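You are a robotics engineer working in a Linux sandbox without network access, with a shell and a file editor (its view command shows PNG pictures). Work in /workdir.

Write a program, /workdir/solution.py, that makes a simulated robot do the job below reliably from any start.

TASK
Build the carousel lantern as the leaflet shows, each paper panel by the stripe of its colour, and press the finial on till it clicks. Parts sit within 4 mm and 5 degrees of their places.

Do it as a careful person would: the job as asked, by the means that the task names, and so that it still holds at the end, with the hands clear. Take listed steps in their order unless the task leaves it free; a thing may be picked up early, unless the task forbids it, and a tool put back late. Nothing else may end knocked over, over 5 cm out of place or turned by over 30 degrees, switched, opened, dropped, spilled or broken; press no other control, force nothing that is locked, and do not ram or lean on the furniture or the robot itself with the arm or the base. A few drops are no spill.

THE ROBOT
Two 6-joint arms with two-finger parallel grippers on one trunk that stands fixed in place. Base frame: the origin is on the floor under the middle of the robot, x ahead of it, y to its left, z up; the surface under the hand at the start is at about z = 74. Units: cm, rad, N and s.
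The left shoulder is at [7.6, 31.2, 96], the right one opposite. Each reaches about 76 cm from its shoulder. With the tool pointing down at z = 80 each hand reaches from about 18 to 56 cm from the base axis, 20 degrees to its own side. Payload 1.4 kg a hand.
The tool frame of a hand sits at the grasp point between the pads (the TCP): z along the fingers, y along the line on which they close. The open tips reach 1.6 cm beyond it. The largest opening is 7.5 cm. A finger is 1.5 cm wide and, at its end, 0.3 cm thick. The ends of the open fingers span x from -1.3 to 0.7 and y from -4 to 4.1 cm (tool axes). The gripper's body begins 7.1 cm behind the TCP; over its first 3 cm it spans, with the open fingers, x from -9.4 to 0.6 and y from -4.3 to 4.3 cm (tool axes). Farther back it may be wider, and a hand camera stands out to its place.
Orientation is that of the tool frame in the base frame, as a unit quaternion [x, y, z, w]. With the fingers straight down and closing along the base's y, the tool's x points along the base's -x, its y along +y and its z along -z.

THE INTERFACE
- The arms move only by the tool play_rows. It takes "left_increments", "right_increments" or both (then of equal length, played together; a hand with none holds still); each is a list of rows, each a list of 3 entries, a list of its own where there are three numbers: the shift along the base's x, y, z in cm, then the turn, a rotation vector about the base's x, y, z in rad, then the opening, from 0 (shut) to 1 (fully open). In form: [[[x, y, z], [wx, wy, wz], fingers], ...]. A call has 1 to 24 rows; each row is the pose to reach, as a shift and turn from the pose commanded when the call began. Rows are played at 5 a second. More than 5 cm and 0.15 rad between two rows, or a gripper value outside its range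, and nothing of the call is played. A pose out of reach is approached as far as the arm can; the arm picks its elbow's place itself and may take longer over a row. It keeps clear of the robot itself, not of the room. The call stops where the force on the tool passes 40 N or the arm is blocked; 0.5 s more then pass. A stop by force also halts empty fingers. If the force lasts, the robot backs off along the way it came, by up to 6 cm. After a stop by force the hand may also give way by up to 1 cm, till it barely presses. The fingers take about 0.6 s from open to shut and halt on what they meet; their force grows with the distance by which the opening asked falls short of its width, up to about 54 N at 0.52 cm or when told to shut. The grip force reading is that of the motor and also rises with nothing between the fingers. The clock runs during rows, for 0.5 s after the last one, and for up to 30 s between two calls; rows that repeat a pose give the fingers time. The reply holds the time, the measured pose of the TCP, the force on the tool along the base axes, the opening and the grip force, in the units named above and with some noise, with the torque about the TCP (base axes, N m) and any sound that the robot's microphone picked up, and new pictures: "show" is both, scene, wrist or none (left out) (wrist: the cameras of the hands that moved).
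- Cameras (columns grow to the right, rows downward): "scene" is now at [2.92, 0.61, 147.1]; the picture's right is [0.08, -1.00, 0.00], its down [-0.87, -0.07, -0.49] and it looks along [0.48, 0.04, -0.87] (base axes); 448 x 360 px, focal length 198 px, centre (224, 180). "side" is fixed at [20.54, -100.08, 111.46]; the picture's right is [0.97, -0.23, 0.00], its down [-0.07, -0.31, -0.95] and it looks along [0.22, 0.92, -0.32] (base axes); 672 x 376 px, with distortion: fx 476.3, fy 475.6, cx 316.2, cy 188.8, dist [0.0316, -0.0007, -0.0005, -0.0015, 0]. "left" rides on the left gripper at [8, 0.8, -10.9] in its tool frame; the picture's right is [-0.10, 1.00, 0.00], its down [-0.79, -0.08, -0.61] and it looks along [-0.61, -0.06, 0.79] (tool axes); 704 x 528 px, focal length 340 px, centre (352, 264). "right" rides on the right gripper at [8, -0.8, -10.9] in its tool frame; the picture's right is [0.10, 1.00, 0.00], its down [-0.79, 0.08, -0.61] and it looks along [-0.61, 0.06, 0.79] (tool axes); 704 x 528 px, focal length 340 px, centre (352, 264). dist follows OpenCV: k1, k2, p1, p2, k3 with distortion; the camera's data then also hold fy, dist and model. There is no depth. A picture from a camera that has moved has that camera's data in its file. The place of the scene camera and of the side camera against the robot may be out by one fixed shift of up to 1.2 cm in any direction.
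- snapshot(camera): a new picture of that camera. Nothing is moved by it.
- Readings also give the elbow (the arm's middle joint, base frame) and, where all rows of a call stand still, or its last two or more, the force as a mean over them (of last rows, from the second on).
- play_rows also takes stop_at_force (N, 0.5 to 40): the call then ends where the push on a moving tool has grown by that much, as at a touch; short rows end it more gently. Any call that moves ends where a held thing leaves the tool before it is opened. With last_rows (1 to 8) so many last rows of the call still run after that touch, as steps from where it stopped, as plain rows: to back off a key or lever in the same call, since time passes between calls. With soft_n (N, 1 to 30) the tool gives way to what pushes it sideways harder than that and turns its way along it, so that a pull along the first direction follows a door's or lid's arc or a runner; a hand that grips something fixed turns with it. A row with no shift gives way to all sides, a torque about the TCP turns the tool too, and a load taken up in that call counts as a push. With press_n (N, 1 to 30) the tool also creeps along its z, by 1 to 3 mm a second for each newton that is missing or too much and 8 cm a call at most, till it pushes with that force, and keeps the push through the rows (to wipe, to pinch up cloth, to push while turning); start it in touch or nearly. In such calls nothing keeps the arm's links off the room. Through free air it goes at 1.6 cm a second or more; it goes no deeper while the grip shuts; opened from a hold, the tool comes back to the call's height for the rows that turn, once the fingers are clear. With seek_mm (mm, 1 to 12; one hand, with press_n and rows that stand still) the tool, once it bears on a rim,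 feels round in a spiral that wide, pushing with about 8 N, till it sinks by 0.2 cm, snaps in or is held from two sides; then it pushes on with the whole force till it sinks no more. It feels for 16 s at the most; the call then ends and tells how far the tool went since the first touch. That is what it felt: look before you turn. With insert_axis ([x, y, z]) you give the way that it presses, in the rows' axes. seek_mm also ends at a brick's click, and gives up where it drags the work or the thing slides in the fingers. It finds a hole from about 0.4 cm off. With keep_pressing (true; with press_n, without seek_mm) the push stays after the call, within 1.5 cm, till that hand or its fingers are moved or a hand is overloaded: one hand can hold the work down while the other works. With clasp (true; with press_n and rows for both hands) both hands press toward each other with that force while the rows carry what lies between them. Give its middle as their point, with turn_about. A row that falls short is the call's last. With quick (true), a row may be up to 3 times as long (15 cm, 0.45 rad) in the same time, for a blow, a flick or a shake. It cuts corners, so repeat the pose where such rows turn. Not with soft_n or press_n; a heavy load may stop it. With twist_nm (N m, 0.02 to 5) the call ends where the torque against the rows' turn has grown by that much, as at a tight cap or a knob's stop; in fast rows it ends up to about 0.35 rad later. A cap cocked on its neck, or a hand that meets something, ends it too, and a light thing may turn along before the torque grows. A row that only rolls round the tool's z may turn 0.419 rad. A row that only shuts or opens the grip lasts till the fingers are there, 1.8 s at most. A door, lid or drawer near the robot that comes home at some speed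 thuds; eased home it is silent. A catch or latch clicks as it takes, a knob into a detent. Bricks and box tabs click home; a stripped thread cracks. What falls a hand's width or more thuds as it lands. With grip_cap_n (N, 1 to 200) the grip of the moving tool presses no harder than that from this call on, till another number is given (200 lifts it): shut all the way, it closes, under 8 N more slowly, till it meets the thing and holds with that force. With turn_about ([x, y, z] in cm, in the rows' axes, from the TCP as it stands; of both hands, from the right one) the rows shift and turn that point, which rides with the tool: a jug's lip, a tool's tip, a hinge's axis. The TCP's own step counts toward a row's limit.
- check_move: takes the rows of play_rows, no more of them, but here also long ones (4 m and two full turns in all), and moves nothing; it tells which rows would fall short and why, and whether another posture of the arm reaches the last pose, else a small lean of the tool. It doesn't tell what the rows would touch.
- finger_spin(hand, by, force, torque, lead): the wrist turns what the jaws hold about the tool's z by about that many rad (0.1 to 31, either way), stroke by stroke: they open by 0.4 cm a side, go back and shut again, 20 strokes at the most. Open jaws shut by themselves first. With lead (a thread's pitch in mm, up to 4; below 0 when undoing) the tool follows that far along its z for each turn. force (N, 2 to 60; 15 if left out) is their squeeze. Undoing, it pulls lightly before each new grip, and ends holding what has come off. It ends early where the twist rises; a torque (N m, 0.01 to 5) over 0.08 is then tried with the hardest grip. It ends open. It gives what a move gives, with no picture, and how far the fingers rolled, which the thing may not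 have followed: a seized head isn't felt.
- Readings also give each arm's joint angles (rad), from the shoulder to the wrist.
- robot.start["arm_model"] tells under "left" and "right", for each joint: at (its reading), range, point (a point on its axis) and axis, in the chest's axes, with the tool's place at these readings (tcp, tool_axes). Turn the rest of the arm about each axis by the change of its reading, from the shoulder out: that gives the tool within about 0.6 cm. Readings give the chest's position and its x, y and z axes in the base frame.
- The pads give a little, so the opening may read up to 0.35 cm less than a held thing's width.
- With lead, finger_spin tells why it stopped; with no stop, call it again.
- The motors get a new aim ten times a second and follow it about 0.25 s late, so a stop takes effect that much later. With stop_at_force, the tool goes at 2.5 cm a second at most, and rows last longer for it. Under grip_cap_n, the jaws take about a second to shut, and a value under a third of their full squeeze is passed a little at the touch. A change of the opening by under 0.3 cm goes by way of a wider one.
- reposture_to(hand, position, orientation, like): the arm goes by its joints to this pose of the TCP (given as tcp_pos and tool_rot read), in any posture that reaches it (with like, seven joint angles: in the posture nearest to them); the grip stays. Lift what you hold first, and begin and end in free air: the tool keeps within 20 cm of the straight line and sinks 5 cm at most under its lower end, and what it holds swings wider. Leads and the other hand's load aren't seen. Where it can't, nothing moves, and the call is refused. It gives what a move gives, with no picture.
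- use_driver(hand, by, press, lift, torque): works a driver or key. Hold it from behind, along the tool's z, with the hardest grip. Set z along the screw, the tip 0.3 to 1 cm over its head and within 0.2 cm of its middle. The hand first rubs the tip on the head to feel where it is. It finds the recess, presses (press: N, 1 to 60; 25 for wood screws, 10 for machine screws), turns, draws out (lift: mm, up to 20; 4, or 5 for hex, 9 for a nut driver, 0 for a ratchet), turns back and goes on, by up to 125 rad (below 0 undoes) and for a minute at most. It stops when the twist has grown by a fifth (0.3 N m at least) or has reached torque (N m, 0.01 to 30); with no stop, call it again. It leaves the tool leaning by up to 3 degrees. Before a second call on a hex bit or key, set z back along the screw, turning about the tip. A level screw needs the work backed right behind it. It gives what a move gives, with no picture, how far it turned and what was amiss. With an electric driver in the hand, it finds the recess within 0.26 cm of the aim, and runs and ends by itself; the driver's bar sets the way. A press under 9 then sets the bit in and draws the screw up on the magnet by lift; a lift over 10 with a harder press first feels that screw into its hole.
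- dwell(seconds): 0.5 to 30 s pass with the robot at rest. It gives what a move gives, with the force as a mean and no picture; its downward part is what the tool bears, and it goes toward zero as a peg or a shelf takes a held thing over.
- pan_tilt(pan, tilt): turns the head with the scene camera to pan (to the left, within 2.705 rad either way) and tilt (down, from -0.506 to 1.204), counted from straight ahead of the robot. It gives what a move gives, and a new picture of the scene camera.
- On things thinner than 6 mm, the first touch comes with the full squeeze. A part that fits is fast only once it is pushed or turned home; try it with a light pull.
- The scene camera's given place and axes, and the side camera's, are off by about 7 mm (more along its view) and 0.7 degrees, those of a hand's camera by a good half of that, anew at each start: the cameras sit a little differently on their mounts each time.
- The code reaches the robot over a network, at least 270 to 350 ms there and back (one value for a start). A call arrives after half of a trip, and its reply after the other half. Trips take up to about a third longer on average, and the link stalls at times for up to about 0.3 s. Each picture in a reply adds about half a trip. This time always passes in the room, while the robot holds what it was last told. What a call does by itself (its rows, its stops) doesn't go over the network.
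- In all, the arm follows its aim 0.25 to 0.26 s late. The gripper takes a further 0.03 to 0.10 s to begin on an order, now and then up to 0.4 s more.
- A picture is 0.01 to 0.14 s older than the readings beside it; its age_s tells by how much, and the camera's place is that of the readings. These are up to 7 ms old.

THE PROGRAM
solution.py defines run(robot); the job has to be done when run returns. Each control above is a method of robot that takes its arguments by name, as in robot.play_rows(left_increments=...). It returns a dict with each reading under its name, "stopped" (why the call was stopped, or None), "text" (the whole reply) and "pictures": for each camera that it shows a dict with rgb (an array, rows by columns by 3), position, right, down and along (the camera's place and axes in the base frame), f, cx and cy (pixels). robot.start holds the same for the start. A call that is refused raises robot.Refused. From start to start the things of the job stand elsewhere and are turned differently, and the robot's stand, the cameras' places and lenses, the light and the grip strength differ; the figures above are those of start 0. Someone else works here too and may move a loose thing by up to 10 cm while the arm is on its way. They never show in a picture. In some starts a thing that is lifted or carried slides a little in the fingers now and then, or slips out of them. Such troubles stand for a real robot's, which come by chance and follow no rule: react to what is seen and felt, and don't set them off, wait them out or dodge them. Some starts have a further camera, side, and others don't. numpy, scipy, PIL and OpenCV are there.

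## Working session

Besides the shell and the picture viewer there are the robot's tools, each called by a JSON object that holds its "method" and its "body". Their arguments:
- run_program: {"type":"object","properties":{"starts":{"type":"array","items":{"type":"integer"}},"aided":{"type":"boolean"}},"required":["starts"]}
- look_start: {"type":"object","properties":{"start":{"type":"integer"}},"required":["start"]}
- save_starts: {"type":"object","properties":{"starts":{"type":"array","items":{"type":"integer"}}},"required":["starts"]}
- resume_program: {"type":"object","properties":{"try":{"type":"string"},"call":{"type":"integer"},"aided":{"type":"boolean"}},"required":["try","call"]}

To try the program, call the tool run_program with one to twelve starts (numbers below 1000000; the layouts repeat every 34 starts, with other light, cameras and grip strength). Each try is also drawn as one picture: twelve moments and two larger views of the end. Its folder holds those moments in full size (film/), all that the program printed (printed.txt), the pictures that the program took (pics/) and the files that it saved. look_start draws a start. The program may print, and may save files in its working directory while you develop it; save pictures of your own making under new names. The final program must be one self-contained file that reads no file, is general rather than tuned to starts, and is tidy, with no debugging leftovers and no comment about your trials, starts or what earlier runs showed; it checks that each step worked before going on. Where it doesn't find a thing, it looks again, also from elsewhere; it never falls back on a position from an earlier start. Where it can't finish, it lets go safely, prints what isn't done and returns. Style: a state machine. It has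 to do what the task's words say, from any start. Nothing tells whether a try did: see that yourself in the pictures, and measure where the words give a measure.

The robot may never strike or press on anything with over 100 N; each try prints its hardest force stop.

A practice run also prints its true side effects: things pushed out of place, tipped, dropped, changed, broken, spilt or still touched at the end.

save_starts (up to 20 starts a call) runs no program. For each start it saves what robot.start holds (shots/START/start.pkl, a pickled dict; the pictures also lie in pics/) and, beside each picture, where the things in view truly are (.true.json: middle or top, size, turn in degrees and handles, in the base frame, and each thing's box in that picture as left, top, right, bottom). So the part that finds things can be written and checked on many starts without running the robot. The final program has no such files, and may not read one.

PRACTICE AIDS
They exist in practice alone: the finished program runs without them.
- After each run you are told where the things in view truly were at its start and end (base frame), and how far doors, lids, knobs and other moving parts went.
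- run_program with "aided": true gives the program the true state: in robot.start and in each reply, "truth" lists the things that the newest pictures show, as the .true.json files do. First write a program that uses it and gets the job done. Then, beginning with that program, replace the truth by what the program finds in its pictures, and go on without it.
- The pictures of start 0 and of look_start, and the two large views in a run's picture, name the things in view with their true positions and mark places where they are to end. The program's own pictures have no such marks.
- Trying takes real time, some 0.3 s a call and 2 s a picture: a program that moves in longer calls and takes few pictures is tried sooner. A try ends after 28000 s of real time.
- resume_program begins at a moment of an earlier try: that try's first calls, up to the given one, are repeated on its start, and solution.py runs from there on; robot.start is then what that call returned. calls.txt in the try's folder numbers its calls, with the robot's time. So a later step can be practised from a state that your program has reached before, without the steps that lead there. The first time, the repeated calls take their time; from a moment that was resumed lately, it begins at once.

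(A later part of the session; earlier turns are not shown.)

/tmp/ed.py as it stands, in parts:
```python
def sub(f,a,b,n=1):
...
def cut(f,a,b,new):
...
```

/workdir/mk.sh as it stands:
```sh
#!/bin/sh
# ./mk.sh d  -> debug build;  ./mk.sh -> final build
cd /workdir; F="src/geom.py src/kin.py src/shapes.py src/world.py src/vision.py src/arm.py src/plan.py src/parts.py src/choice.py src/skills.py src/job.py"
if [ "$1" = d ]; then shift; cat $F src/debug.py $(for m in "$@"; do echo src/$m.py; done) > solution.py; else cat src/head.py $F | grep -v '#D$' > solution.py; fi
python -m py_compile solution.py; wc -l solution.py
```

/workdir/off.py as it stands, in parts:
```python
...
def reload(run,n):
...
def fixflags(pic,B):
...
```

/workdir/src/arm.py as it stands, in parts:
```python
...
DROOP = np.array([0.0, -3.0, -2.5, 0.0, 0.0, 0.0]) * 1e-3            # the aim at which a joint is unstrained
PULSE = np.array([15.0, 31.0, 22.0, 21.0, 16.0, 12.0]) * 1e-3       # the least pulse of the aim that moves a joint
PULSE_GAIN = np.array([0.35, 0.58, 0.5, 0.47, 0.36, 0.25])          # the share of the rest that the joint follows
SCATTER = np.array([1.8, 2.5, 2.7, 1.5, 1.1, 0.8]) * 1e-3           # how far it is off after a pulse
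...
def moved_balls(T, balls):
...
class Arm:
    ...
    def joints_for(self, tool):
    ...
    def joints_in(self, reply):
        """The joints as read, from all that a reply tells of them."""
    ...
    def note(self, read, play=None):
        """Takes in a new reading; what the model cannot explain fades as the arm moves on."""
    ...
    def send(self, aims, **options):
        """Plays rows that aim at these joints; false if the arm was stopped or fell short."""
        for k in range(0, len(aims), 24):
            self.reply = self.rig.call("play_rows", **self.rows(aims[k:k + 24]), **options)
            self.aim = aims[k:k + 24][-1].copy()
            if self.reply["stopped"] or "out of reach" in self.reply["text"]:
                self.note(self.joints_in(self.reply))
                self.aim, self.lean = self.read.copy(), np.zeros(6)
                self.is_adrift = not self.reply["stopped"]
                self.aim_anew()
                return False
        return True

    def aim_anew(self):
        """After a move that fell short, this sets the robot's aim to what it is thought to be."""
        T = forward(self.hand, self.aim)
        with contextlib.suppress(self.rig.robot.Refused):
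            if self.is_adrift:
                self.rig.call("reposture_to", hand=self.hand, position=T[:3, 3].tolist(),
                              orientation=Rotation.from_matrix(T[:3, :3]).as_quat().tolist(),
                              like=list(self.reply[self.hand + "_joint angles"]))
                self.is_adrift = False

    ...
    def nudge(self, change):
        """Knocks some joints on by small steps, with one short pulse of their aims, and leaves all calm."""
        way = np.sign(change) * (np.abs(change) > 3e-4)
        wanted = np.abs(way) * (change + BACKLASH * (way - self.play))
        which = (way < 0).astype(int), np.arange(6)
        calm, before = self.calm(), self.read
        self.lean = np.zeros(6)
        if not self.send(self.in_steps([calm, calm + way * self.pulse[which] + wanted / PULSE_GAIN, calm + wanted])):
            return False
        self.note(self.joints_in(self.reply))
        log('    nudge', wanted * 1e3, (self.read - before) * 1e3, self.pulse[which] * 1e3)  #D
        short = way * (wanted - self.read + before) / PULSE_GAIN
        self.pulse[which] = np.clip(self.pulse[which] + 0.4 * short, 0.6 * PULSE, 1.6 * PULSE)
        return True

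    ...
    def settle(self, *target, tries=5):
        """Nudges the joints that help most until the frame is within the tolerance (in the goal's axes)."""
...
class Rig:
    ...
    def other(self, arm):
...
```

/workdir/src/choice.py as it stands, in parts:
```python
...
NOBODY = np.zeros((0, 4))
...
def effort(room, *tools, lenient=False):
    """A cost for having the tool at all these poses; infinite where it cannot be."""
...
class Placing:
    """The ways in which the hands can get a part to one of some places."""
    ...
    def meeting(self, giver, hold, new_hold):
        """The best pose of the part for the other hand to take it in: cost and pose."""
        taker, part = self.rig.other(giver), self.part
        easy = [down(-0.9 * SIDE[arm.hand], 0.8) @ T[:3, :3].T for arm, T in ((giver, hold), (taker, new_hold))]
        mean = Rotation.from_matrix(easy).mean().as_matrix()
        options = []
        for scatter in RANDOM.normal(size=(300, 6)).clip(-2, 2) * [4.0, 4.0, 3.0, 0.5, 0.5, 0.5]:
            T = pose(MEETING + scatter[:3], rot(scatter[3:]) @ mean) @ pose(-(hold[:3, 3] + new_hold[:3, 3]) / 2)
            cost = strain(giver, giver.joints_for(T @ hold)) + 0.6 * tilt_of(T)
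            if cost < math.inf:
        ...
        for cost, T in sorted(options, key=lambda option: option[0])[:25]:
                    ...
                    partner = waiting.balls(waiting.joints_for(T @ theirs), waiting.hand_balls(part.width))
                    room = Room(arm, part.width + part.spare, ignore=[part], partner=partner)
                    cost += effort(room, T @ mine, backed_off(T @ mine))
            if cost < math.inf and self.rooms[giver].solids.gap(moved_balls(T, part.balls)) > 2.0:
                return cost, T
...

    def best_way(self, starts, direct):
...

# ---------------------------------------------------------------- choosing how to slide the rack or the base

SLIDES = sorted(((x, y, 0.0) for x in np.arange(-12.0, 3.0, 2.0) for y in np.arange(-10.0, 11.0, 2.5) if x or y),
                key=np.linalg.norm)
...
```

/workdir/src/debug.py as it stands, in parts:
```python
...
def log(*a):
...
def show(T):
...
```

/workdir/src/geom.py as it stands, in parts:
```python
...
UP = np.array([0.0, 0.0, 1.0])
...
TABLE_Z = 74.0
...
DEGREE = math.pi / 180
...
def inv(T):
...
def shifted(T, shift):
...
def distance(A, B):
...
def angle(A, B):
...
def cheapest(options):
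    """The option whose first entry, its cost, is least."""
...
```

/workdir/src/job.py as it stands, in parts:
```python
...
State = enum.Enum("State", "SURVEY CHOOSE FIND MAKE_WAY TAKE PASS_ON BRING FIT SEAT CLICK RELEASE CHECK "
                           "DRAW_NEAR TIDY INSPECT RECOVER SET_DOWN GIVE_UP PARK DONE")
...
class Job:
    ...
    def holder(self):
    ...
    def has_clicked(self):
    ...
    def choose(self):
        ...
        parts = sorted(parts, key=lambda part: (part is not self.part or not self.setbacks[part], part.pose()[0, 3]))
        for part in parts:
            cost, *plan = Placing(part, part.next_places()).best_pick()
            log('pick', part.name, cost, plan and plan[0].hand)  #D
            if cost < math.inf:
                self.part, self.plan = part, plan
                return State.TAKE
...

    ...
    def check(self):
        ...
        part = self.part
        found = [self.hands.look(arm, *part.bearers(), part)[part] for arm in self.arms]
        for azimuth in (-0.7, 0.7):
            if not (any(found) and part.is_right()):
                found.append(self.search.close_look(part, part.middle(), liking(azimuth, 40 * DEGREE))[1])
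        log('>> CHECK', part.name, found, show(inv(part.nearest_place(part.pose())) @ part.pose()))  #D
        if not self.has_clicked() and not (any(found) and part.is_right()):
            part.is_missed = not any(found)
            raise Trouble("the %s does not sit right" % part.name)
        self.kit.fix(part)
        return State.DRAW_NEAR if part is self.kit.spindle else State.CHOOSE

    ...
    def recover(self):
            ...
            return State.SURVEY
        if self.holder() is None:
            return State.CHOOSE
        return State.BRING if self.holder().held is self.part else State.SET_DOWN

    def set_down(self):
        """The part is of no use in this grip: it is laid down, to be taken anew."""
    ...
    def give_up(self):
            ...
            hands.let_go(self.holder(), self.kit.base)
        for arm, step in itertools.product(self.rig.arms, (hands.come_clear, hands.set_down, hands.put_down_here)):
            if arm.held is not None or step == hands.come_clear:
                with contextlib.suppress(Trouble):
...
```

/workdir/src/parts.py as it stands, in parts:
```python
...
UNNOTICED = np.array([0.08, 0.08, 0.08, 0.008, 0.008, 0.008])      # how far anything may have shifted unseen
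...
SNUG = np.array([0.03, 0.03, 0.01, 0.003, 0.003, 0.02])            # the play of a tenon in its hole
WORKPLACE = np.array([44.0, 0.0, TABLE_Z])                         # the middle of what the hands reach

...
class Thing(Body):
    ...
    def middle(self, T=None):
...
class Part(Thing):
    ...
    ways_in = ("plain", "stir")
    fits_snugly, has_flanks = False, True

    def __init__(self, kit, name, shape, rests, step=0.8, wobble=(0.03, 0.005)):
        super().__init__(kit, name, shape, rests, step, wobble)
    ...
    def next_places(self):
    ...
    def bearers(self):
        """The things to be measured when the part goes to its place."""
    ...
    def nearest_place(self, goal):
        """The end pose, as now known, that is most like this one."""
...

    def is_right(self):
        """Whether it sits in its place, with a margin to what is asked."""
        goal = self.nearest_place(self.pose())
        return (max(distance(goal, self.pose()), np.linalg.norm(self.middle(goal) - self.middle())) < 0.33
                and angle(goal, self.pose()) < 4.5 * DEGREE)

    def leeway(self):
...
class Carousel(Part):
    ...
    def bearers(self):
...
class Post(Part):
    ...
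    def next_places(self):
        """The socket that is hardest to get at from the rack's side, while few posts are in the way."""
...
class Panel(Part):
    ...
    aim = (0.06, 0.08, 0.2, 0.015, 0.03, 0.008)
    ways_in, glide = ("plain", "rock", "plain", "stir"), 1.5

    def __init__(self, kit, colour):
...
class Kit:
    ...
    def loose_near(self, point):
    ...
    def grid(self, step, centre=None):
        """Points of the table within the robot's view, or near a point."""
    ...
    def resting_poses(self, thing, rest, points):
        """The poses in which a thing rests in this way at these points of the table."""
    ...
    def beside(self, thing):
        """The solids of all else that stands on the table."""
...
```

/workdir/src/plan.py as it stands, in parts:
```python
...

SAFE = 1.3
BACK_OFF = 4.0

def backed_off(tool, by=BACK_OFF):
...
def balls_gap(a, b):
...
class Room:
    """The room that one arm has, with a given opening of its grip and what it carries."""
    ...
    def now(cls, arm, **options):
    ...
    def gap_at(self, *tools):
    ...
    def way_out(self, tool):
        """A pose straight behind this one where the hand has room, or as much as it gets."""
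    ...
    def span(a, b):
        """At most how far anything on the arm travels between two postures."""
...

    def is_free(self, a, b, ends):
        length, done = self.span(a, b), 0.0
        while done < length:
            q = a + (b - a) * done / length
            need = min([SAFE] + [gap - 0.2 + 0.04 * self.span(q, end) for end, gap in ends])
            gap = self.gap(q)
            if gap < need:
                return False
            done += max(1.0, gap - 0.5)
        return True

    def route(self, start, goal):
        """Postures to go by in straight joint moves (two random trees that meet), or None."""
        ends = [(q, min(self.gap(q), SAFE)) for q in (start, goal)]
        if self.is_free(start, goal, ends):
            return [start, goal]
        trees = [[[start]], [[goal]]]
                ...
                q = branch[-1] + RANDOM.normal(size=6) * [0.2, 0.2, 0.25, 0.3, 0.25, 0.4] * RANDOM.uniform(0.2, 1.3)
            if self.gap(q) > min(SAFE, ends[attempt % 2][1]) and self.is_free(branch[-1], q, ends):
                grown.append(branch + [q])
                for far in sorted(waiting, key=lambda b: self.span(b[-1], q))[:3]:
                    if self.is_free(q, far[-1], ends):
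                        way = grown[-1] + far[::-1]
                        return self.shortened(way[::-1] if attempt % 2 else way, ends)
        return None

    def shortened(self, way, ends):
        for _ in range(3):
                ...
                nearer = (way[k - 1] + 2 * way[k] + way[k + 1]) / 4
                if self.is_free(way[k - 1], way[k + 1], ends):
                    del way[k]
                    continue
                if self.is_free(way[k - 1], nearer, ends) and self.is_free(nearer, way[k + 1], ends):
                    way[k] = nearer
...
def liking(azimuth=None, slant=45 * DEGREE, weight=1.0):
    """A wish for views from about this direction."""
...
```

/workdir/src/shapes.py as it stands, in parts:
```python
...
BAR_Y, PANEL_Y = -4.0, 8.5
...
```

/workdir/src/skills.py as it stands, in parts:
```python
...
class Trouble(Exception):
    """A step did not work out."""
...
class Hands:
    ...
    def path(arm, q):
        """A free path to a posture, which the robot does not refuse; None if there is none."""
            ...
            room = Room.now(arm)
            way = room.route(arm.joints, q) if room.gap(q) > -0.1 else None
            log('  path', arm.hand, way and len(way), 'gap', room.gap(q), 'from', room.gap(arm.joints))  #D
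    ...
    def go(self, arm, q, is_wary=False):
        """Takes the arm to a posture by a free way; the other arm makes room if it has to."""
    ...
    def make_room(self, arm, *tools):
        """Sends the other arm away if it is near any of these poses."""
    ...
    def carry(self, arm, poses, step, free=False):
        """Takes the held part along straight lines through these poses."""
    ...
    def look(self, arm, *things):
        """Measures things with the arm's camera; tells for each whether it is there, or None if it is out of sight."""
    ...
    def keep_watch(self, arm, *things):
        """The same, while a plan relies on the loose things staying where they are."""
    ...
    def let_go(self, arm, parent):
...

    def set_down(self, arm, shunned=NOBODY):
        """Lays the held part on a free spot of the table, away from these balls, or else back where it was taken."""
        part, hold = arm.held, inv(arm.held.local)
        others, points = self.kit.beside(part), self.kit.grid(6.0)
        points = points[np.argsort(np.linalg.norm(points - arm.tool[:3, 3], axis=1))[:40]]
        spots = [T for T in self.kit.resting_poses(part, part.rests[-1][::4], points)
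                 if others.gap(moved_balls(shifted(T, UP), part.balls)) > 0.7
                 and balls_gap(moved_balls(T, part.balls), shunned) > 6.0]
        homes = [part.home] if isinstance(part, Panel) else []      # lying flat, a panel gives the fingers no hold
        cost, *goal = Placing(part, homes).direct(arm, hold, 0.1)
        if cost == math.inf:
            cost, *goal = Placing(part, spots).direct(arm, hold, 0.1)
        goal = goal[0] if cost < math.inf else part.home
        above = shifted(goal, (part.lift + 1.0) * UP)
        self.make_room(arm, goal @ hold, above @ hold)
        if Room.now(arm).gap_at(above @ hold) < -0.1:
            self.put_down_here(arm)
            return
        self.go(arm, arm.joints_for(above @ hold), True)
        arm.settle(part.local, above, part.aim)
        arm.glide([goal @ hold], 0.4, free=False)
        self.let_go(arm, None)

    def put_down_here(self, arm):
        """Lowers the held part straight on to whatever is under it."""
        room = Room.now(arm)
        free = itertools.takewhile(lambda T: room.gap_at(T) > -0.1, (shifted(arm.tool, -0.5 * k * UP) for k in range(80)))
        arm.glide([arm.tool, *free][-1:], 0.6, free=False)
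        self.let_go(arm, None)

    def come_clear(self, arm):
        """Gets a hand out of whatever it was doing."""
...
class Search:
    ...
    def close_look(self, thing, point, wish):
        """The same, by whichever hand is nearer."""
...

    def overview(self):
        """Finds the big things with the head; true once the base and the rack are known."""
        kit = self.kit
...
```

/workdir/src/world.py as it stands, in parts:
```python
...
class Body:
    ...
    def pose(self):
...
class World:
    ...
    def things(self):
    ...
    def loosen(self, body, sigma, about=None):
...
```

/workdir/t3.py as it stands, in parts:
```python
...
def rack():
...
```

```bash
cd /workdir && cp -r src old/src8 && cat ed.py t10.py && python - <<'E'
exec(open('/workdir/ed.py').read())
# nudges
sub('arm',"PULSE = np.array([15.0, 31.0, 22.0, 21.0, 16.0, 12.0]) * 1e-3 ","PULSE = np.array([16.0, 37.0, 27.0, 20.0, 20.5, 14.7]) * 1e-3 ")
sub('arm',"PULSE_GAIN = np.array([0.35, 0.58, 0.5, 0.47, 0.36, 0.25])          #","PULSE_GAIN = np.array([0.62, 0.75, 0.7, 0.47, 0.5, 0.47])           #")
sub('arm',"0.6 * PULSE, 1.6 * PULSE)","0.55 * PULSE, 1.45 * PULSE)")
# a stop resets the aims of both arms
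sub('arm','''                self.note(self.joints_in(self.reply))
                self.aim, self.lean = self.read.copy(), np.zeros(6)
                self.is_adrift = not self.reply["stopped"]
                self.aim_anew()
                return False
''','''                self.note(self.joints_in(self.reply))
                for arm in self.rig.arms if self.reply["stopped"] else [self]:
                    arm.aim, arm.lean, arm.is_adrift = arm.read.copy(), np.zeros(6), True
                if not self.reply["stopped"]:
                    self.aim_anew()
                return False
''')
sub('arm','"""After a move that fell short, this sets the robot\'s aim to what it is thought to be."""','"""After a stop or a move that fell short, this sets the robot\'s aim to what it is thought to be."""')
# routes
sub('plan',"SAFE = 1.3\n","SAFE, TIGHT = 1.3, 0.65      # the room that a free way leaves: as a rule, and where there is no more\n")
sub('plan',"""    def is_free(self, a, b, ends):
        length, done = self.span(a, b), 0.0
        while done < length:
            q = a + (b - a) * done / length
            need = min([SAFE] + [gap - 0.2 + 0.04 * self.span(q, end) for end, gap in ends])
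            gap = self.gap(q)
            if gap < need:
                return False
""","""    def is_free(self, a, b, need):
        length, done = self.span(a, b), 0.0
        while done < length:
            q = a + (b - a) * done / length
            gap = self.gap(q)
            if gap < need(q):
                return False
""")
sub('plan',"""    def route(self, start, goal):
        \"\"\"Postures to go by in straight joint moves (two random trees that meet), or None.\"\"\"
        ends = [(q, min(self.gap(q), SAFE)) for q in (start, goal)]
        if self.is_free(start, goal, ends):
""","""    def route(self, start, goal, room):
        \"\"\"Postures to go by in straight joint moves that leave this room (two random trees that meet), or None.\"\"\"
        ends = [(q, min(self.gap(q), room)) for q in (start, goal)]

        def need(q):
            return min([room] + [gap - 0.2 + 0.04 * self.span(q, end) for end, gap in ends])

        if self.is_free(start, goal, need):
""")
s=open('/workdir/src/plan.py').read()
s=s.replace("if self.gap(q) > min(SAFE, ends[attempt % 2][1]) and self.is_free(branch[-1], q, ends):","if self.gap(q) > ends[attempt % 2][1] and self.is_free(branch[-1], q, need):")
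s=s.replace("self.is_free(q, far[-1], ends)","self.is_free(q, far[-1], need)").replace("else way, ends)","else way, need)").replace("def shortened(self, way, ends)","def shortened(self, way, need)")
s=s.replace("way[k + 1], ends)","way[k + 1], need)").replace("nearer, ends)","nearer, need)")
open('/workdir/src/plan.py','w').write(s)
sub('skills',"way = room.route(arm.joints, q) if room.gap(q) > -0.1 else None","way = (room.route(arm.joints, q, SAFE) or room.route(arm.joints, q, TIGHT)) if room.gap(q) > -0.1 else None")
# meetings: a planned hold needs more room than the one at hand
sub('choice',"""        taker, part = self.rig.other(giver), self.part
        easy""","""        taker, part, is_real = self.rig.other(giver), self.part, giver is self.holder
        easy""")
sub('choice',"""                    room = Room(arm, part.width + part.spare, ignore=[part], partner=partner)
                    cost += effort(room, T @ mine, backed_off(T @ mine))
""","""                    room = Room(arm, part.width + part.spare, ignore=[part], partner=partner + [0, 0, 0, 0.15 - 0.35 * is_real])
                    cost += effort(room, T @ mine, backed_off(T @ mine), lenient=is_real)
""")
sub('choice','''

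# ---------------------------------------------------------------- choosing how to slide''','''

def resting_place(arm, shunned):
    """Where the arm can lay its part down: on a free spot away from these balls, or else where it was taken."""
    part, hold, kit = arm.held, inv(arm.held.local), arm.held.kit
    room = Room(arm, part.width + part.spare / 2, ignore=[part], partner=NOBODY)
    others, points = kit.beside(part), kit.grid(6.0)
    points = points[np.argsort(np.linalg.norm(points - arm.tool[:3, 3], axis=1))[:40 * part.may_lie]]
    spots = [T for T in kit.resting_poses(part, part.rests[-1][::4], points)
             if others.gap(moved_balls(shifted(T, UP), part.balls)) > 0.7
             and balls_gap(moved_balls(T, part.balls), shunned) > 6.0]
    for places in (spots, [part.home]):
        tools = [place @ turn @ hold for place in places for turn in part.turns]
        _, *tool = cheapest([(effort(room, T, backed_off(T, 2.5), shifted(T, part.lift * UP), lenient=True), T) for T in tools])
        if tool:
            return tool[0] @ part.local
    return None


# ---------------------------------------------------------------- choosing how to slide''')
sub('parts',"    fits_snugly, has_flanks = False, True\n","    fits_snugly, has_flanks = False, True\n    may_lie = True                                # the fingers find a hold on it when it lies on the table\n")
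sub('parts','''    ways_in, glide = ("plain", "rock", "plain", "stir"), 1.5
''','''    ways_in, glide, may_lie = ("plain", "rock", "plain", "stir"), 1.5, False
''')
cut('skills',"    def set_down(self, arm, shunned=NOBODY):","    def come_clear(self, arm):",'''    def set_down(self, arm, shunned=NOBODY):
        """Lays the held part down, away from these balls, so that it can be taken again."""
        part, goal = arm.held, resting_place(arm, shunned)
        if goal is None:
            if not part.may_lie:
                raise Trouble("the %s cannot be put back" % part.name)
            self.put_down_here(arm)
            return
        hold, above = inv(part.local), shifted(goal, part.lift * UP)
        self.make_room(arm, goal @ hold, above @ hold)
        self.go(arm, arm.joints_for(above @ hold), True)
        self.keep_watch(arm, *self.kit.loose_near(goal[:3, 3]), part)
        arm.settle(part.local, above, part.aim)
        self.carry(arm, [goal], 0.4)
        self.let_go(arm, None if part.may_lie else self.kit.rack)
        part.is_stowed = not part.may_lie

    def put_down_here(self, arm):
        """Lowers the held part straight on to whatever is under it; it is never let go from a height."""
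        room, part = Room.now(arm), arm.held
        free = itertools.takewhile(lambda T: room.gap_at(T) > -0.1, (shifted(arm.tool, -0.5 * k * UP) for k in range(80)))
        goal = [arm.tool, *free][-1] @ part.local
        if moved_balls(goal, part.balls)[:, 2].min() > TABLE_Z + 4.0:
            raise Trouble("there is no room to lay the %s down" % part.name)
        self.carry(arm, [goal], 0.6)
        self.let_go(arm, None)

''')
sub('job',"""        for arm, step in itertools.product(self.rig.arms, (hands.come_clear, hands.set_down, hands.put_down_here)):
""","""        steps = (hands.come_clear, hands.set_down, hands.put_down_here, hands.rest, hands.put_down_here)
        for arm, step in itertools.product(self.rig.arms, steps):
""")
E
grep -n "def cheapest" -A6 src/geom.py; grep -n "def rack_shape" -A32 src/shapes.py; grep -n "^[A-Z_, ]* = " src/shapes.py | head -40
```

```text
def sub(f,a,b,n=1):
    f='/workdir/src/'+f+'.py';s=open(f).read();assert a in s,(f,a);open(f,'w').write(s.replace(a,b,n))
def cut(f,a,b,new):
    f='/workdir/src/'+f+'.py';s=open(f).read();i=s.index(a);j=s.index(b,i+1) if b else len(s);open(f,'w').write(s[:i]+new+s[j:])
import tt
exec(open('off.py').read())
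if sys.argv[1]=='v': del sys.argv[1]
else: log=lambda *a:None
for s in map(int,sys.argv[1:]):
    t0=time.time();rig=Rig(Stub(pickle.load(open(f'shots/{s}/start.pkl','rb'))));kit=kit_from_truth(rig,tt.things(s));w=rig.world;out=[];b0=kit.base.pose()[:2,3].round();r0=kit.rack.pose()[:2,3].round()
    def slide(c,h,e):
        t1=time.time();G=best_slide(c,h,e)
        if G is not None:
            hd=best_handle(c,G);out.append('<%s %s by %s %s%.0f %.0fs>'%(c.name,(G[:2,3]-c.pose()[:2,3]).round(1),hd[2].name,hd[1].hand[0],hd[0],time.time()-t1));c.local=G
        else: out.append('<%.0f %.0fs>'%(h(),time.time()-t1))
        return G is not None
    while kit.next_parts():
        t1=time.time()
        for again in (0,1):
            for p in sorted(kit.next_parts(),key=lambda p:p.pose()[0,3]):
                pl=p.next_places();P=Placing(p,pl);b=P.best_pick()
                if b[0]<math.inf: break
            if b[0]<math.inf or again or not slide(kit.rack,lambda:Placing(p,pl).best_pick()[0],8.0): break
        out.append(p.name[:2]+':'+('%s%.0f%s'%(b[1].hand[0],b[0],'' if P.direct(b[1],p.squared(b[2]))[0]<9 else 'H') if b[0]<math.inf else 'NO')+('(%.0fs)'%(time.time()-t1) if time.time()-t1>3 else ''));p.parent=None;p.local=pl[0];w.attach(p,kit.base);kit.fix(p)
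        if p is kit.spindle: slide(kit.base,lambda:hardest_placing(kit),5.0)
    print(s,b0,r0,' '.join(out),'%.0fs'%(time.time()-t0),flush=True)
125:def cheapest(options):
126-    """The option whose first entry, its cost, is least."""
127-    return min(options, key=lambda option: option[0], default=(math.inf,))
128-
129-
130-def around(point, size):
131-    return np.asarray(point) + size * np.array([(1, 1, 0), (1, -1, 0), (-1, 1, 0), (-1, -1, 0), (0, 0, 0)], float)
183:def rack_shape():
184-    s = board_shape()
185-    s.block((SPINDLE_AT[0] - 1.2, SPINDLE_AT[1] - 1.2, 0), (SPINDLE_AT[0] + 1.2, SPINDLE_AT[1] + 1.2, TENON), "bamboo")
186-    s.patch(np.linspace(-11, 11, 6), [-15, -11, -8], [0], "bamboo", 0.5)
187-    s.patch([-11.5], [-3, 2, 7, 12, 15], [0], "bamboo", 0.5)
188-    s.patch([-14], np.linspace(-15, 15, 7), [-0.8], "bamboo", -0.5)
189-    s.patch(np.linspace(-11, 11, 6), [-18], [-0.8], "bamboo", -0.5)
190-    for x, y, side in itertools.product(RACK_SLOTS, (PANEL_Y - 4.5, PANEL_Y + 4.5), (-0.56, 0.56)):
191-        s.block((x + side - 0.25, y - 0.8, 0), (x + side + 0.25, y + 0.8, 2.5), "bamboo")
192-    return s.done()
193-
194-
195-def bar_shape():
196-    s = Shape()
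197-    s.block((-10.7, -1.6, 0), (10.7, 1.6, TENON), "bamboo")
198-    return s.done()
199-
200-
201-def tray_shape():
202-    s = board_shape()
203-    for y in (-11.5, -1.5):
204-        s.block((-9, y - 0.5, 0), (9, y + 0.5, 0.9), "bamboo")
205-    s.turned([(0.3, 0), (0.3, PEG_HEIGHT), (0, PEG_HEIGHT)], "bamboo", PEG_AT)
206-    s.patch(np.linspace(-11, 11, 6), np.linspace(-15, 15, 7), [0], "bamboo", 0.5)
207-    s.patch([-14, 14], np.linspace(-15, 15, 7), [-0.8], "bamboo", -0.7)
208-    s.patch(np.linspace(-11, 11, 6), [-18, 18], [-0.8], "bamboo", -0.7)
209-    return s.done()
210-
211-
212-def post_shape():
213-    """Grooved on its +x and -y faces; the origin is on the shoulder above the tenon."""
214-    s = Shape()
215-    s.block((-0.9, -0.9, 0), (0.9, 0.9, POST_HEIGHT), "bamboo")
6:TONES = {
21:TONE_NAMES = list(TONES)
22:TONE_TABLE = np.array(list(TONES.values()), np.float32)
23:EDGE_STEP, FINE_STEP = 0.22, 0.14
139:STRIPES = ("green", "blue", "red", "yellow")      # round the base, from its +x side to the left
140:RACK_ORDER = ("green", "red", "blue", "yellow")
141:RACK_SLOTS = (-8.7, -2.9, 2.9, 8.7)
142:BASE_TOP = 76.8
143:BOARD_TOP = 74.8
144:BASE_HALF, BOARD_HALF, TABLE_HALF = (9.6, 9.6), (12.5, 16.5), (40.0, 60.0)
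145:SOCKET = 7.0
146:WELL = 3.6
147:WELL_DEPTH = 0.6
148:POST_HEIGHT = 13.0
149:TENON = 2.0
150:SPINDLE_HEIGHT = 9.1
151:PANEL_HALF, PANEL_HEIGHT = 6.55, 12.8
152:FRAME_THICKNESS = 0.8
153:BAR_Y, PANEL_Y = -4.0, 8.5
154:SPINDLE_AT, PEG_AT, PEG_HEIGHT = (8.7, -11.5), (4.5, 10.5), 5.8
```

```bash
cd /workdir && python - <<'E'
exec(open('/workdir/ed.py').read())
sub('job','''        if self.holder() is None:
            return State.CHOOSE
        return State.BRING''','''        if self.holder() is None:
            return State.CHOOSE
        if self.failures:
            self.search.close_look(self.kit.base, self.kit.base.pose()[:3, 3], liking(None, 50 * DEGREE))
        return State.BRING''')
sub('job','''        found = [self.hands.look(arm, *part.bearers(), part)[part] for arm in self.arms]
        for azimuth in (-0.7, 0.7):
            if not (any(found) and part.is_right()):
                found.append(self.search.close_look(part, part.middle(), liking(azimuth, 40 * DEGREE))[1])
        log('>> CHECK', part.name, found, show(inv(part.nearest_place(part.pose())) @ part.pose()))  #D
        if not self.has_clicked() and not (any(found) and part.is_right()):
            part.is_missed = not any(found)
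            raise Trouble("the %s does not sit right" % part.name)
''','''        is_seen = any([self.hands.look(arm, *part.bearers(), part)[part] for arm in self.arms])
        is_seen = self.search.make_sure(part, is_seen)
        log('>> CHECK', part.name, is_seen, show(inv(part.nearest_place(part.pose())) @ part.pose()))  #D
        if not self.has_clicked() and not (is_seen and part.is_right()):
            part.is_missed = not is_seen
            raise Trouble("the %s does not sit right" % part.name)
''')
sub('job','''        for part in parts:
            log('>> END', part.name, show(inv(part.nearest_place(part.pose())) @ part.pose()))  #D
            if not part.is_right():
''','''        for part in parts:
            self.search.make_sure(part, True)
            log('>> END', part.name, show(inv(part.nearest_place(part.pose())) @ part.pose()))  #D
            if not part.is_right(0.0):
''')
sub('skills','''    def overview(self):
''','''    def make_sure(self, part, is_seen):
        """Views a placed part from more sides while it is not seen or seems to be off; tells whether it was seen."""
        outward = part.middle() - self.kit.base.pose()[:3, 3]
        facing = math.atan2(-outward[1], -outward[0]) if np.hypot(*outward[:2]) > 5.0 else 0.0
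        for turn in (-0.7, 0.7):
            if not (is_seen and part.is_right()):
                self.kit.world.loosen(part, 2 * UNNOTICED)
                is_seen |= bool(self.close_look(part, part.middle(), liking(facing + turn, 45 * DEGREE, 0.5))[1])
        return is_seen

    def overview(self):
''')
sub('parts','''    def is_right(self):
        """Whether it sits in its place, with a margin to what is asked."""
        goal = self.nearest_place(self.pose())
        return (max(distance(goal, self.pose()), np.linalg.norm(self.middle(goal) - self.middle())) < 0.33
                and angle(goal, self.pose()) < 4.5 * DEGREE)
''','''    def is_right(self, margin=0.15):
        """Whether it sits in its place, with this share of the tolerance to spare."""
        goal = self.nearest_place(self.pose())
        shift = max(distance(goal, self.pose()), np.linalg.norm(self.middle(goal) - self.middle()))
        return max(shift / TOLERANCE[0], angle(goal, self.pose()) / TOLERANCE[1]) < 1.0 - margin
''')
sub('parts',"WORKPLACE = np","TOLERANCE = (0.4, 5 * DEGREE)                                      # how far a part may sit from its place\nWORKPLACE = np")
E
grep -n "def loosen" -A14 src/world.py; grep -n "def spread" -A10 src/world.py; grep -h ">> CHECK" runs/016_*/log.txt | awk '{print}' | python3 -c "
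import sys,re,numpy as np
for l in sys.stdin:
    v=[np.array(x.split(),float) for x in re.findall(r'(?:mm|deg)\[([^\]]*)\]',l)]
    if np.linalg.norm(v[0])>2.3 or np.linalg.norm(v[1])>3 or l.count('e,')>1: print(l.strip())"
```

```text
67:    def loosen(self, body, sigma, about=None):
68-        self.covariance[body.slots, body.slots] += body.spread(sigma, about)
69-
70-    def attach(self, body, parent):
71-        """From now on the body rides with this parent; where it is stays as known."""
72-        F = np.eye(STATE_SIZE)
73-        F[body.slots] = self.sensitivity(parent, body)
74-        body.local = body.pose() if parent is None else inv(parent.pose()) @ body.pose()
75-        body.parent, body.is_snug = parent, False
76-        self.covariance = F @ self.covariance @ F.T
77-
78-    @staticmethod
79-    def sensitivity(seen_from, body):
80-        J = body.jacobian() if seen_from is None else body.jacobian() - seen_from.jacobian()
81-        return adjoint(inv(body.pose())) @ J
40:    def spread(self, sigma, about=None):
41-        """The covariance, in the body's axes, of shifts and turns along the axes of a pose, or its own."""
42-        A = np.eye(6) if about is None else adjoint(inv(self.pose()) @ about)
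43-        return (A * np.square(sigma)) @ A.T
44-
45-
46-class World:
47-    """One Kalman filter over the errors of both arms, their cameras and all things."""
48-
49-    def __init__(self):
50-        self.covariance = np.zeros((STATE_SIZE, STATE_SIZE))
1042 >> CHECK blue panel [True, True] mm[2.6 -0.7 0.3] deg[-0.2 -1.0 0.2]
1677 >> CHECK blue panel [None, True] mm[2.9 0.7 -1.3] deg[0.0 -0.2 -0.2]
1839 >> CHECK yellow panel [None, True] mm[-1.4 1.8 0.5] deg[0.3 -0.6 0.9]
509 >> CHECK post 1 [True, True] mm[-2.4 -0.8 1.3] deg[0.1 -0.3 -0.0]
1138 >> CHECK yellow panel [None, True] mm[2.5 0.6 -1.2] deg[0.0 -0.2 -0.2]
806 >> CHECK post 3 [True, True, True] mm[-0.4 0.0 -2.0] deg[0.3 -0.1 1.0]
```

```bash
cd /workdir && export OMP_NUM_THREADS=1 OPENBLAS_NUM_THREADS=1; ./mk.sh d; cat > t65.py <<'E'
exec(open('off.py').read())
pic,B=reload('016_25',289);fixflags(pic,B);kit=pic.kit;rig=kit.rig
part=B['yellow panel'];giver=part.parent;arm=rig.other(giver)
part.home=kit.rack.pose()@pose((8.7,PANEL_Y,0))
for k in range(3):
    t=time.time();w=Placing(part,part.next_places()).best_way([(0.0,giver,inv(part.local))],(math.inf,));print(w[0],len(w),time.time()-t)
nh=w[3];opening=part.width+part.spare;arm.opening=opening
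q=arm.joints_for(Room(arm,opening).way_out(part.pose()@nh));room=Room.now(arm)
for k in range(3):
    t=time.time();w=room.route(arm.joints,q,TIGHT);print(w and len(w),time.time()-t)
g=resting_place(giver,NOBODY);print(g is not None and show(g),show(part.home))
E
python t65.py; (python t10.py $(seq 0 16) > /tmp/t10a.txt 2>&1 &); timeout 570 python t10.py $(seq 17 33) > /tmp/t10b.txt 2>&1; cat /tmp/t10a.txt /tmp/t10b.txt
```

```text
3326 solution.py
15.150585214856457 5 0.34015870094299316
15.228045935555349 5 0.37850403785705566
16.877705042974767 5 0.46492767333984375
4 0.78725266456604
5 1.242642879486084
7 2.631460428237915
mm[511.3 324.4 748.0] deg[-0.0 -0.0 4.9] mm[511.3 324.4 748.0] deg[-0.0 -0.0 4.9]
0 [ 43. -11.] [42. 20.] te:l1(4s) te:l7 sp:l0 <1 1s> ca:r0 po:l19H po:r2 po:r2 po:l2 gr:r2 re:r2 bl:l2 ye:l19H to:r0 fi:r0 12s
1 [45. -6.] [46. 24.] te:r1(9s) te:r2 sp:l0 <0 0s> ca:r0 po:l15H po:r3 po:l2 po:l2 gr:r9 re:l4 bl:l3 <rack [-2.  5.] by rack's bar l3 4s> ye:l4(4s) to:r0 fi:r0 19s
2 [42. -3.] [42. 30.] te:l1 te:l1(4s) sp:l0 <1 0s> ca:r0 po:l14H po:l2 po:l2 po:l2 gr:l1 re:l10 bl:l2 ye:l1 to:r0 fi:r0 12s
3 [32. -2.] [42. 30.] te:l2(4s) te:l1 sp:l0 <2 0s> ca:r0 po:l5 po:l2 po:l2 po:l2 gr:l1 re:l0 bl:l0 ye:l1 to:r0 fi:r0 10s
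4 [46. -0.] [46. 30.] te:l2(5s) te:l1 sp:l0 <2 0s> ca:r0 po:l17H po:l3 po:l2 po:l2 gr:l1 re:l11H bl:l2 ye:l4 to:r1 fi:r1 12s
5 [49. -3.] [46. 30.] te:l1 te:l2(3s) sp:l0 <base [-4.  0.] by spindle l3 3s> ca:r0 po:l17H po:l2 po:l2 po:l2 gr:l10H re:l1 bl:l1 ye:l7 to:r1 fi:l1 13s
6 [42. -4.] [46. 24.] te:l3 <inf 7s> te:NO(7s) sp:l0 <2 0s> ca:r0 po:l14H po:l2 po:l2 po:l2 gr:l1 re:l10H bl:l11 <rack [-2.  0.] by rack's bar l3 0s> ye:l4 to:r0 fi:r0 14s
7 [ 46. -18.] [46. 14.] te:r1(3s) te:l2 sp:r1 <base [-2.   2.5] by spindle r3 2s> ca:r0 po:r7 po:r2 po:r2 po:l2 gr:r6 re:l2 bl:l3 ye:r17H to:r1 fi:r0 10s
8 [ 52. -10.] [52. 20.] te:r1(4s) te:l4 sp:l1 <base [-10.   0.] by spindle r3 5s> ca:r0 po:l16H po:l2 po:r8 po:l2 gr:r12H re:l3 bl:l17H <rack [-10.    7.5] by rack's bar l3 12s> ye:l11H(13s) to:r0 <inf 4s> fi:NO(4s) 30s
9 [36. -8.] [42. 24.] te:l2 te:l4 sp:l0 <2 0s> ca:r0 po:l14H po:l2 po:l2 po:l2 gr:l8 re:l0 bl:l9H ye:l2 to:r0 fi:r0 9s
10 [ 48. -10.] [46. 20.] te:r1(4s) te:l1 sp:l1 <base [-4.  0.] by spindle r3 4s> ca:r0 po:l21H po:r3 po:r4 po:l2 gr:r7 re:l2 bl:l4 <rack [-4.   7.5] by rack's bar l3 26s> ye:l10H(27s) to:r0 fi:r1 40s
11 [ 43. -10.] [42. 20.] te:r3 te:l4 sp:l0 <2 0s> ca:r0 po:l17H po:r2 po:r2 po:l2 gr:r2 re:r2 bl:l2 ye:r17H to:r0 fi:r0 8s
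12 [40. -2.] [46. 30.] te:l1(6s) te:l2(3s) sp:l0 <2 0s> ca:r0 po:l16H po:l2 po:l2 po:l2 gr:l0 re:l2 bl:l2 ye:l4 to:r0 fi:r0 15s
13 [45. -3.] [52. 30.] te:r2(4s) te:l2 sp:l0 <1 0s> ca:r0 po:l14H po:l3 po:l5 po:l2 gr:l9H re:l1 bl:l3 <rack [-4.   2.5] by rack's bar l3 1s> ye:l5 to:r1 fi:r1 10s
14 [50. -2.] [47. 30.] te:r1(7s) <rack [-4.   7.5] by spindle l3 10s> te:l4(10s) sp:l0 <base [-4.  0.] by spindle r3 3s> ca:r0 po:l6 po:l2 po:l4 po:l2 gr:l1 re:l4 bl:l7 ye:l1 to:r1 fi:r1 24s
15 [50. -6.] [46. 24.] te:r1(5s) te:r1(4s) sp:l0 <base [-6.  0.] by spindle r3 5s> ca:r0 po:l16H po:l2 po:l3 po:l2 gr:r9 re:l1 bl:l2 <rack [-4.   7.5] by rack's bar l3 29s> ye:l7(29s) to:r0 fi:r2 48s
16 [34.  3.] [42. 34.] te:l1(3s) te:r1(3s) sp:l0 <2 1s> ca:r0 po:l2 po:l2 po:l2 po:l2 gr:l0 re:l1 bl:l1 ye:l0 to:r0 fi:r0 14s
17 [ 40. -12.] [46. 20.] te:r1(9s) te:r1 sp:l0 <2 1s> ca:r0 po:r4 po:l2 po:l15H po:l2 gr:r2 re:l4 bl:r10H <rack [-4.  0.] by rack's bar l3 1s> ye:l4 to:r0 fi:r0 18s
18 [49. -8.] [46. 24.] te:r1(5s) te:r1(4s) sp:l1 <5 0s> ca:r0 po:l16H po:r3 po:l3 po:l2 gr:r9 re:l5 bl:l3 <rack [-4.  5.] by rack's bar l3 21s> ye:l9H(22s) to:r1 fi:r3 34s
19 [ 41. -14.] [46. 19.] te:r1(4s) te:l5 sp:l0 <2 0s> ca:r0 po:r10 po:l2 po:r3 po:l2 gr:r2 re:l1 bl:r22H ye:l2 to:r0 fi:r0 9s
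20 [ 44. -14.] [42. 20.] te:r1(6s) te:l2 sp:l1 <2 1s> ca:r0 po:l19H po:r2 po:r2 po:l2 gr:r4 re:r2 bl:l5 ye:l19H to:r0 fi:r0 14s
21 [33. -2.] [36. 30.] te:l2 <rack [2. 5.] by spindle l3 8s> te:l4(9s) sp:l0 <2 0s> ca:r0 po:l2 po:l2 po:l2 po:l2 gr:l0 re:l0 bl:l1 ye:l9H to:r0 fi:r1 15s
22 [49. -5.] [46. 24.] te:l1(3s) te:l9 sp:l0 <base [-6.  0.] by spindle r3 3s> ca:r0 po:l16H po:l2 po:l3 po:l2 gr:r10 re:l1 bl:l2 <rack [-4.   7.5] by rack's bar l3 18s> ye:l8(18s) to:r1 fi:r0 28s
23 [42. -0.] [42. 30.] te:l2(5s) te:l2(4s) sp:l0 <1 0s> ca:r0 po:l13H po:l2 po:l2 po:l2 gr:l2 re:l0 bl:l0 ye:l3 to:r0 fi:r7 12s
24 [ 53. -17.] [52. 14.] te:l2 <rack [-4.  0.] by spindle l3 6s> te:l5(6s) sp:r1 <base [-4.  0.] by spindle r3 2s> ca:r0 po:l17H po:r2 po:r2 po:l2 gr:r3 re:r3 bl:l9 <rack [-6.  0.] by rack's bar l3 11s> ye:r10(12s) to:r0 fi:r0 25s
25 [44. -8.] [42. 24.] te:l3 te:r1(5s) sp:l0 <2 1s> ca:r0 po:l15H po:l2 po:r5 po:l2 gr:r10 re:l2 bl:l2 ye:l11H to:r0 fi:r0 13s
26 [48. -4.] [52. 30.] te:r1(6s) <rack [-6.   2.5] by spindle l3 11s> te:l5(12s) sp:l0 <base [-4.  0.] by spindle r3 3s> ca:r0 po:l15H po:l2 po:l2 po:l2 gr:l10 re:l1 bl:l1 ye:l6 to:r0 fi:r0 26s
27 [ 33. -10.] [42. 20.] te:l3 te:l2 sp:l1 <2 1s> ca:r0 po:r11 po:l2 po:r2 po:l2 gr:r2 re:l2 bl:l3 ye:l2 to:r0 fi:r1 9s
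28 [ 45. -12.] [46. 20.] te:r1(6s) te:r3 sp:l1 <base [-4.  0.] by spindle r3 4s> ca:r0 po:r9 po:l2 po:r6 po:l2 gr:r3 re:l14H bl:l12H <rack [-4.   2.5] by rack's bar l3 3s> ye:l4(3s) to:r0 fi:r0 19s
29 [ 47. -16.] [46. 14.] te:r1(5s) <rack [-2.  0.] by spindle l3 4s> te:l3(5s) sp:r0 <base [-2.  0.] by spindle r3 1s> ca:r0 po:r5 po:r2 po:r2 po:l2 gr:r4 re:r2 bl:l2 ye:l20H to:r0 fi:r1 17s
30 [55. -3.] [52. 30.] te:r1(6s) te:l1(4s) sp:l1 <base [-8.  0.] by spindle r3 5s> ca:r0 po:l14H po:r5 po:l5 po:l2 gr:l10H re:l1 bl:l3 <rack [-4.  5.] by rack's bar l3 3s> ye:l4(3s) to:r1 fi:r1 22s
31 [49. -7.] [46. 24.] te:l1(4s) te:r1(4s) sp:l1 <base [-6.  0.] by spindle r3 4s> ca:r0 po:l18H po:l2 po:l3 po:l2 gr:l2 re:l10H bl:l11H <rack [-2.   2.5] by rack's bar l3 1s> ye:l3 to:r0 fi:r1 18s
32 [ 42. -10.] [42. 20.] te:l2(3s) te:r2(3s) sp:l0 <2 1s> ca:r0 po:l17H po:r2 po:r2 po:l2 gr:r4 re:r2 bl:l2 ye:l19H to:r0 fi:r0 15s
33 [44. -6.] [46. 24.] te:l1(8s) te:l4 sp:l0 <1 1s> ca:r0 po:l18H po:l2 po:l4 po:l2 gr:r9H re:l1 bl:l2 <rack [-4.  5.] by rack's bar l3 25s> ye:l9H(26s) to:r0 fi:r0 40s
```

```bash
cd /workdir && export OMP_NUM_THREADS=1 OPENBLAS_NUM_THREADS=1; sed 's#/workdir/src/#/workdir/old/src8/#g' off.py > off8.py; sed 's/off.py/off8.py/' t10.py > t10o.py; python t10o.py 6 8 & python t10.py v 6 | cut -c1-200 | tail -30; wait; python - <<'E'
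import sys;sys.path.insert(0,'/workdir');import tt
for s in (6,8):
    for k,v in tt.things(s).items():
        if any(w in k for w in('light','finial','base','rack','tray')): print(s,k,v)
E
```

```text
   0   slide rack [0. 5. 0.] inf 0
   0   slide rack [-2.  5.  0.] inf 0
   0   slide rack [2. 5. 0.] inf 0
   0   slide rack [-6.  0.  0.] inf 0
   0   slide rack [-4.  5.  0.] inf 0
   0   slide rack [-6.   2.5  0. ] inf 0
   0   slide rack [0.  7.5 0. ] inf 0
   0   slide rack [-2.   7.5  0. ] inf 0
   0   slide rack [2.  7.5 0. ] inf 0
   0   slide rack [-6.  5.  0.] inf 0
   0   slide rack [-8.  0.  0.] inf 0
   0   slide rack [-8.   2.5  0. ] inf 0
   0   slide rack [-4.   7.5  0. ] inf 0
   0   slide rack [-8.  5.  0.] inf 0
   0   slide rack [-6.   7.5  0. ] inf 0
   0   slide rack [-10.   0.   0.] inf 0
   0   slide rack [ 0. 10.  0.] inf 0
   0   slide rack [-2. 10.  0.] inf 0
   0   slide rack [ 2. 10.  0.] inf 0
   0   slide rack [-10.    2.5   0. ] inf 0
   0   slide rack [-4. 10.  0.] inf 0
   0   slide rack [-8.   7.5  0. ] inf 0
   0   slide rack [-10.   5.   0.] inf 0
   0   slide rack [-6. 10.  0.] inf 0
   0   slide rack [-10.    7.5   0. ] inf 0
   0   slide rack [-8. 10.  0.] inf 0
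   0   slide rack [-10.  10.   0.] inf 0
   0   slide rack [-2.  0.  0.] 6.01 0
   0   slide rack [2. 0. 0.] inf 0
6 [42. -4.] [46. 24.] te:l3(6s) <inf 7s> te:NO(7s) sp:l0 <2 0s> ca:r0 po:l14H po:l2 po:l2 po:l2 gr:l1 re:l9H bl:l11 <rack [-2.  0.] by rack's bar l3 1s> ye:l4 to:r0 fi:r0 18s
6 [42. -4.] [46. 24.] te:l3(6s) <inf 8s> te:NO(8s) sp:l0 <2 0s> ca:r0 po:l14H po:l2 po:l2 po:l2 gr:l1 re:l9H bl:l11 <rack [-2.  0.] by rack's bar l3 0s> ye:l4 to:r0 fi:r0 19s
8 [ 52. -10.] [52. 20.] te:r1(4s) te:l4 sp:l1 <base [-10.   0.] by spindle r3 5s> ca:r0 po:l16H po:l2 po:r8 po:l2 gr:r12H re:l3 bl:l17H <rack [-10.    7.5] by rack's bar l3 11s> ye:l10H(12s) to:r0 <inf 4s> fi:NO(5s) 32sTraceback (most recent call last):
  File "<stdin>", line 3, in <module>
AttributeError: 'list' object has no attribute 'items'
```

```bash
cd /workdir && export OMP_NUM_THREADS=1 OPENBLAS_NUM_THREADS=1; (python dry.py 6 > /tmp/d6.txt 2>&1; python dry.py 25 > /tmp/d25.txt 2>&1 ) & python dry.py 8 > /tmp/d8.txt 2>&1; wait; cat /tmp/d6.txt /tmp/d8.txt /tmp/d25.txt; grep -E "== (MAKE|SET|GIVE|PASS)|TROUBLE|pick|way " /tmp/dry/log6.txt | head -30; tail -30 /tmp/dry/log8.txt | cut -c1-150
```

```text
The lantern is built and the finial has clicked.
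6 sim 871 calls 291 pics 313 cpu 117 passes 1 drags 0 nowatch 0 []
The lantern is built and the finial has clicked.
8 sim 1000 calls 343 pics 336 cpu 138 passes 2 drags 3 nowatch 0 []
The lantern is built and the finial has clicked.
25 sim 910 calls 302 pics 312 cpu 138 passes 2 drags 0 nowatch 0 []
  49 pick tea light 1 3.39 left
  65 way inf inf 1 slack 1.00
  65 == SET_DOWN tea light 1 cpu 11.99
  84 pick tea light 1 1.16 left
  96 way 0.92 0.92 1 slack 0.00
 126 pick tea light 2 12.67 left
 143 way 1.38 13.38 1 slack 1.00
 173 pick spindle 0.05 left
 189 way 0.08 0.08 1 slack 0.00
 220 pick carousel 0.00 right
 238 way 0.00 0.00 1 slack 0.00
 271 pick post 1 13.98 left
 288 way inf 11.61 5 slack 1.00
 288 == PASS_ON post 1 cpu 69.10
 321 way 0.75 0.75 1 slack 0.00
 352 pick post 2 1.80 left
 369 way 0.00 0.00 1 slack 0.00
 409 pick post 3 1.80 left
 425 way 0.00 0.00 1 slack 0.00
 461 pick post 4 1.80 left
 478 way 0.00 0.00 1 slack 0.00
 505 pick green panel 0.38 left
 520 way 0.00 0.00 1 slack 0.00
 567 pick red panel 3.66 left
 589 way 0.58 0.58 1 slack 0.00
 634 pick blue panel 3.02 left
 658 way 0.90 0.90 1 slack 0.00
 704 pick yellow panel 0.97 left
 720 way 0.00 0.00 1 slack 0.00
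 758 pick top frame 0.10 right
 936   path left 2 gap 3.01 from 3.01
 939   vague again 7.08
 939   lined [0.2 0.1 0. ] [-0.  0.  0.]
 942 >> FIT plain finial mm[-0.6 -0.6 -9.0] deg[-1.3 1.5 -0.1] [0.1 0.1]
 942 == SEAT finial cpu 128.64
 945 == CLICK finial cpu 128.71
 945 == RELEASE finial cpu 128.71
 950 == CHECK finial cpu 128.72
 950 >> CHECK finial True mm[-0.0 -0.1 -2.0] deg[0.0 -0.1 0.0]
 950 == CHOOSE finial cpu 128.79
 950 == TIDY finial cpu 128.79
 950 find rack [41.5 30.5 74.7]
 950   path left 3 gap 3.87 from 2.62
 959   path left 2 gap 2.68 from 3.88
 965 set mm[0.1 -0.0 -0.1] deg[0.1 0.1 0.0]
 967 grip rack's bar 3.15 0.10
 976 dragged rack mm[-0.1 -0.0 -0.0] deg[0.0 0.0 -0.0] [0 0 0]
 981 == TIDY None cpu 130.59
 981 == INSPECT None cpu 130.59
 983   path left 3 gap 1.93 from 2.71
 987   path left 2 gap 3.36 from 1.93
 992   path right 2 gap 2.68 from 3.47
 996   path right 2 gap 3.39 from 2.68
1000 >> END green panel mm[-0.3 0.1 -2.2] deg[0.1 0.1 0.0]
1000 >> END red panel mm[-0.3 0.3 -2.1] deg[0.1 0.1 -0.1]
1000 >> END blue panel mm[-0.1 0.3 -1.9] deg[0.1 0.0 -0.0]
1000 >> END yellow panel mm[0.1 -0.1 -2.1] deg[-0.1 -0.1 -0.0]
1000 >> END top frame mm[0.1 0.1 -2.0] deg[-0.0 0.1 -0.0]
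1000 >> END finial mm[-0.0 -0.1 -2.0] deg[0.0 -0.1 0.0]
1000 == PARK None cpu 136.28
```

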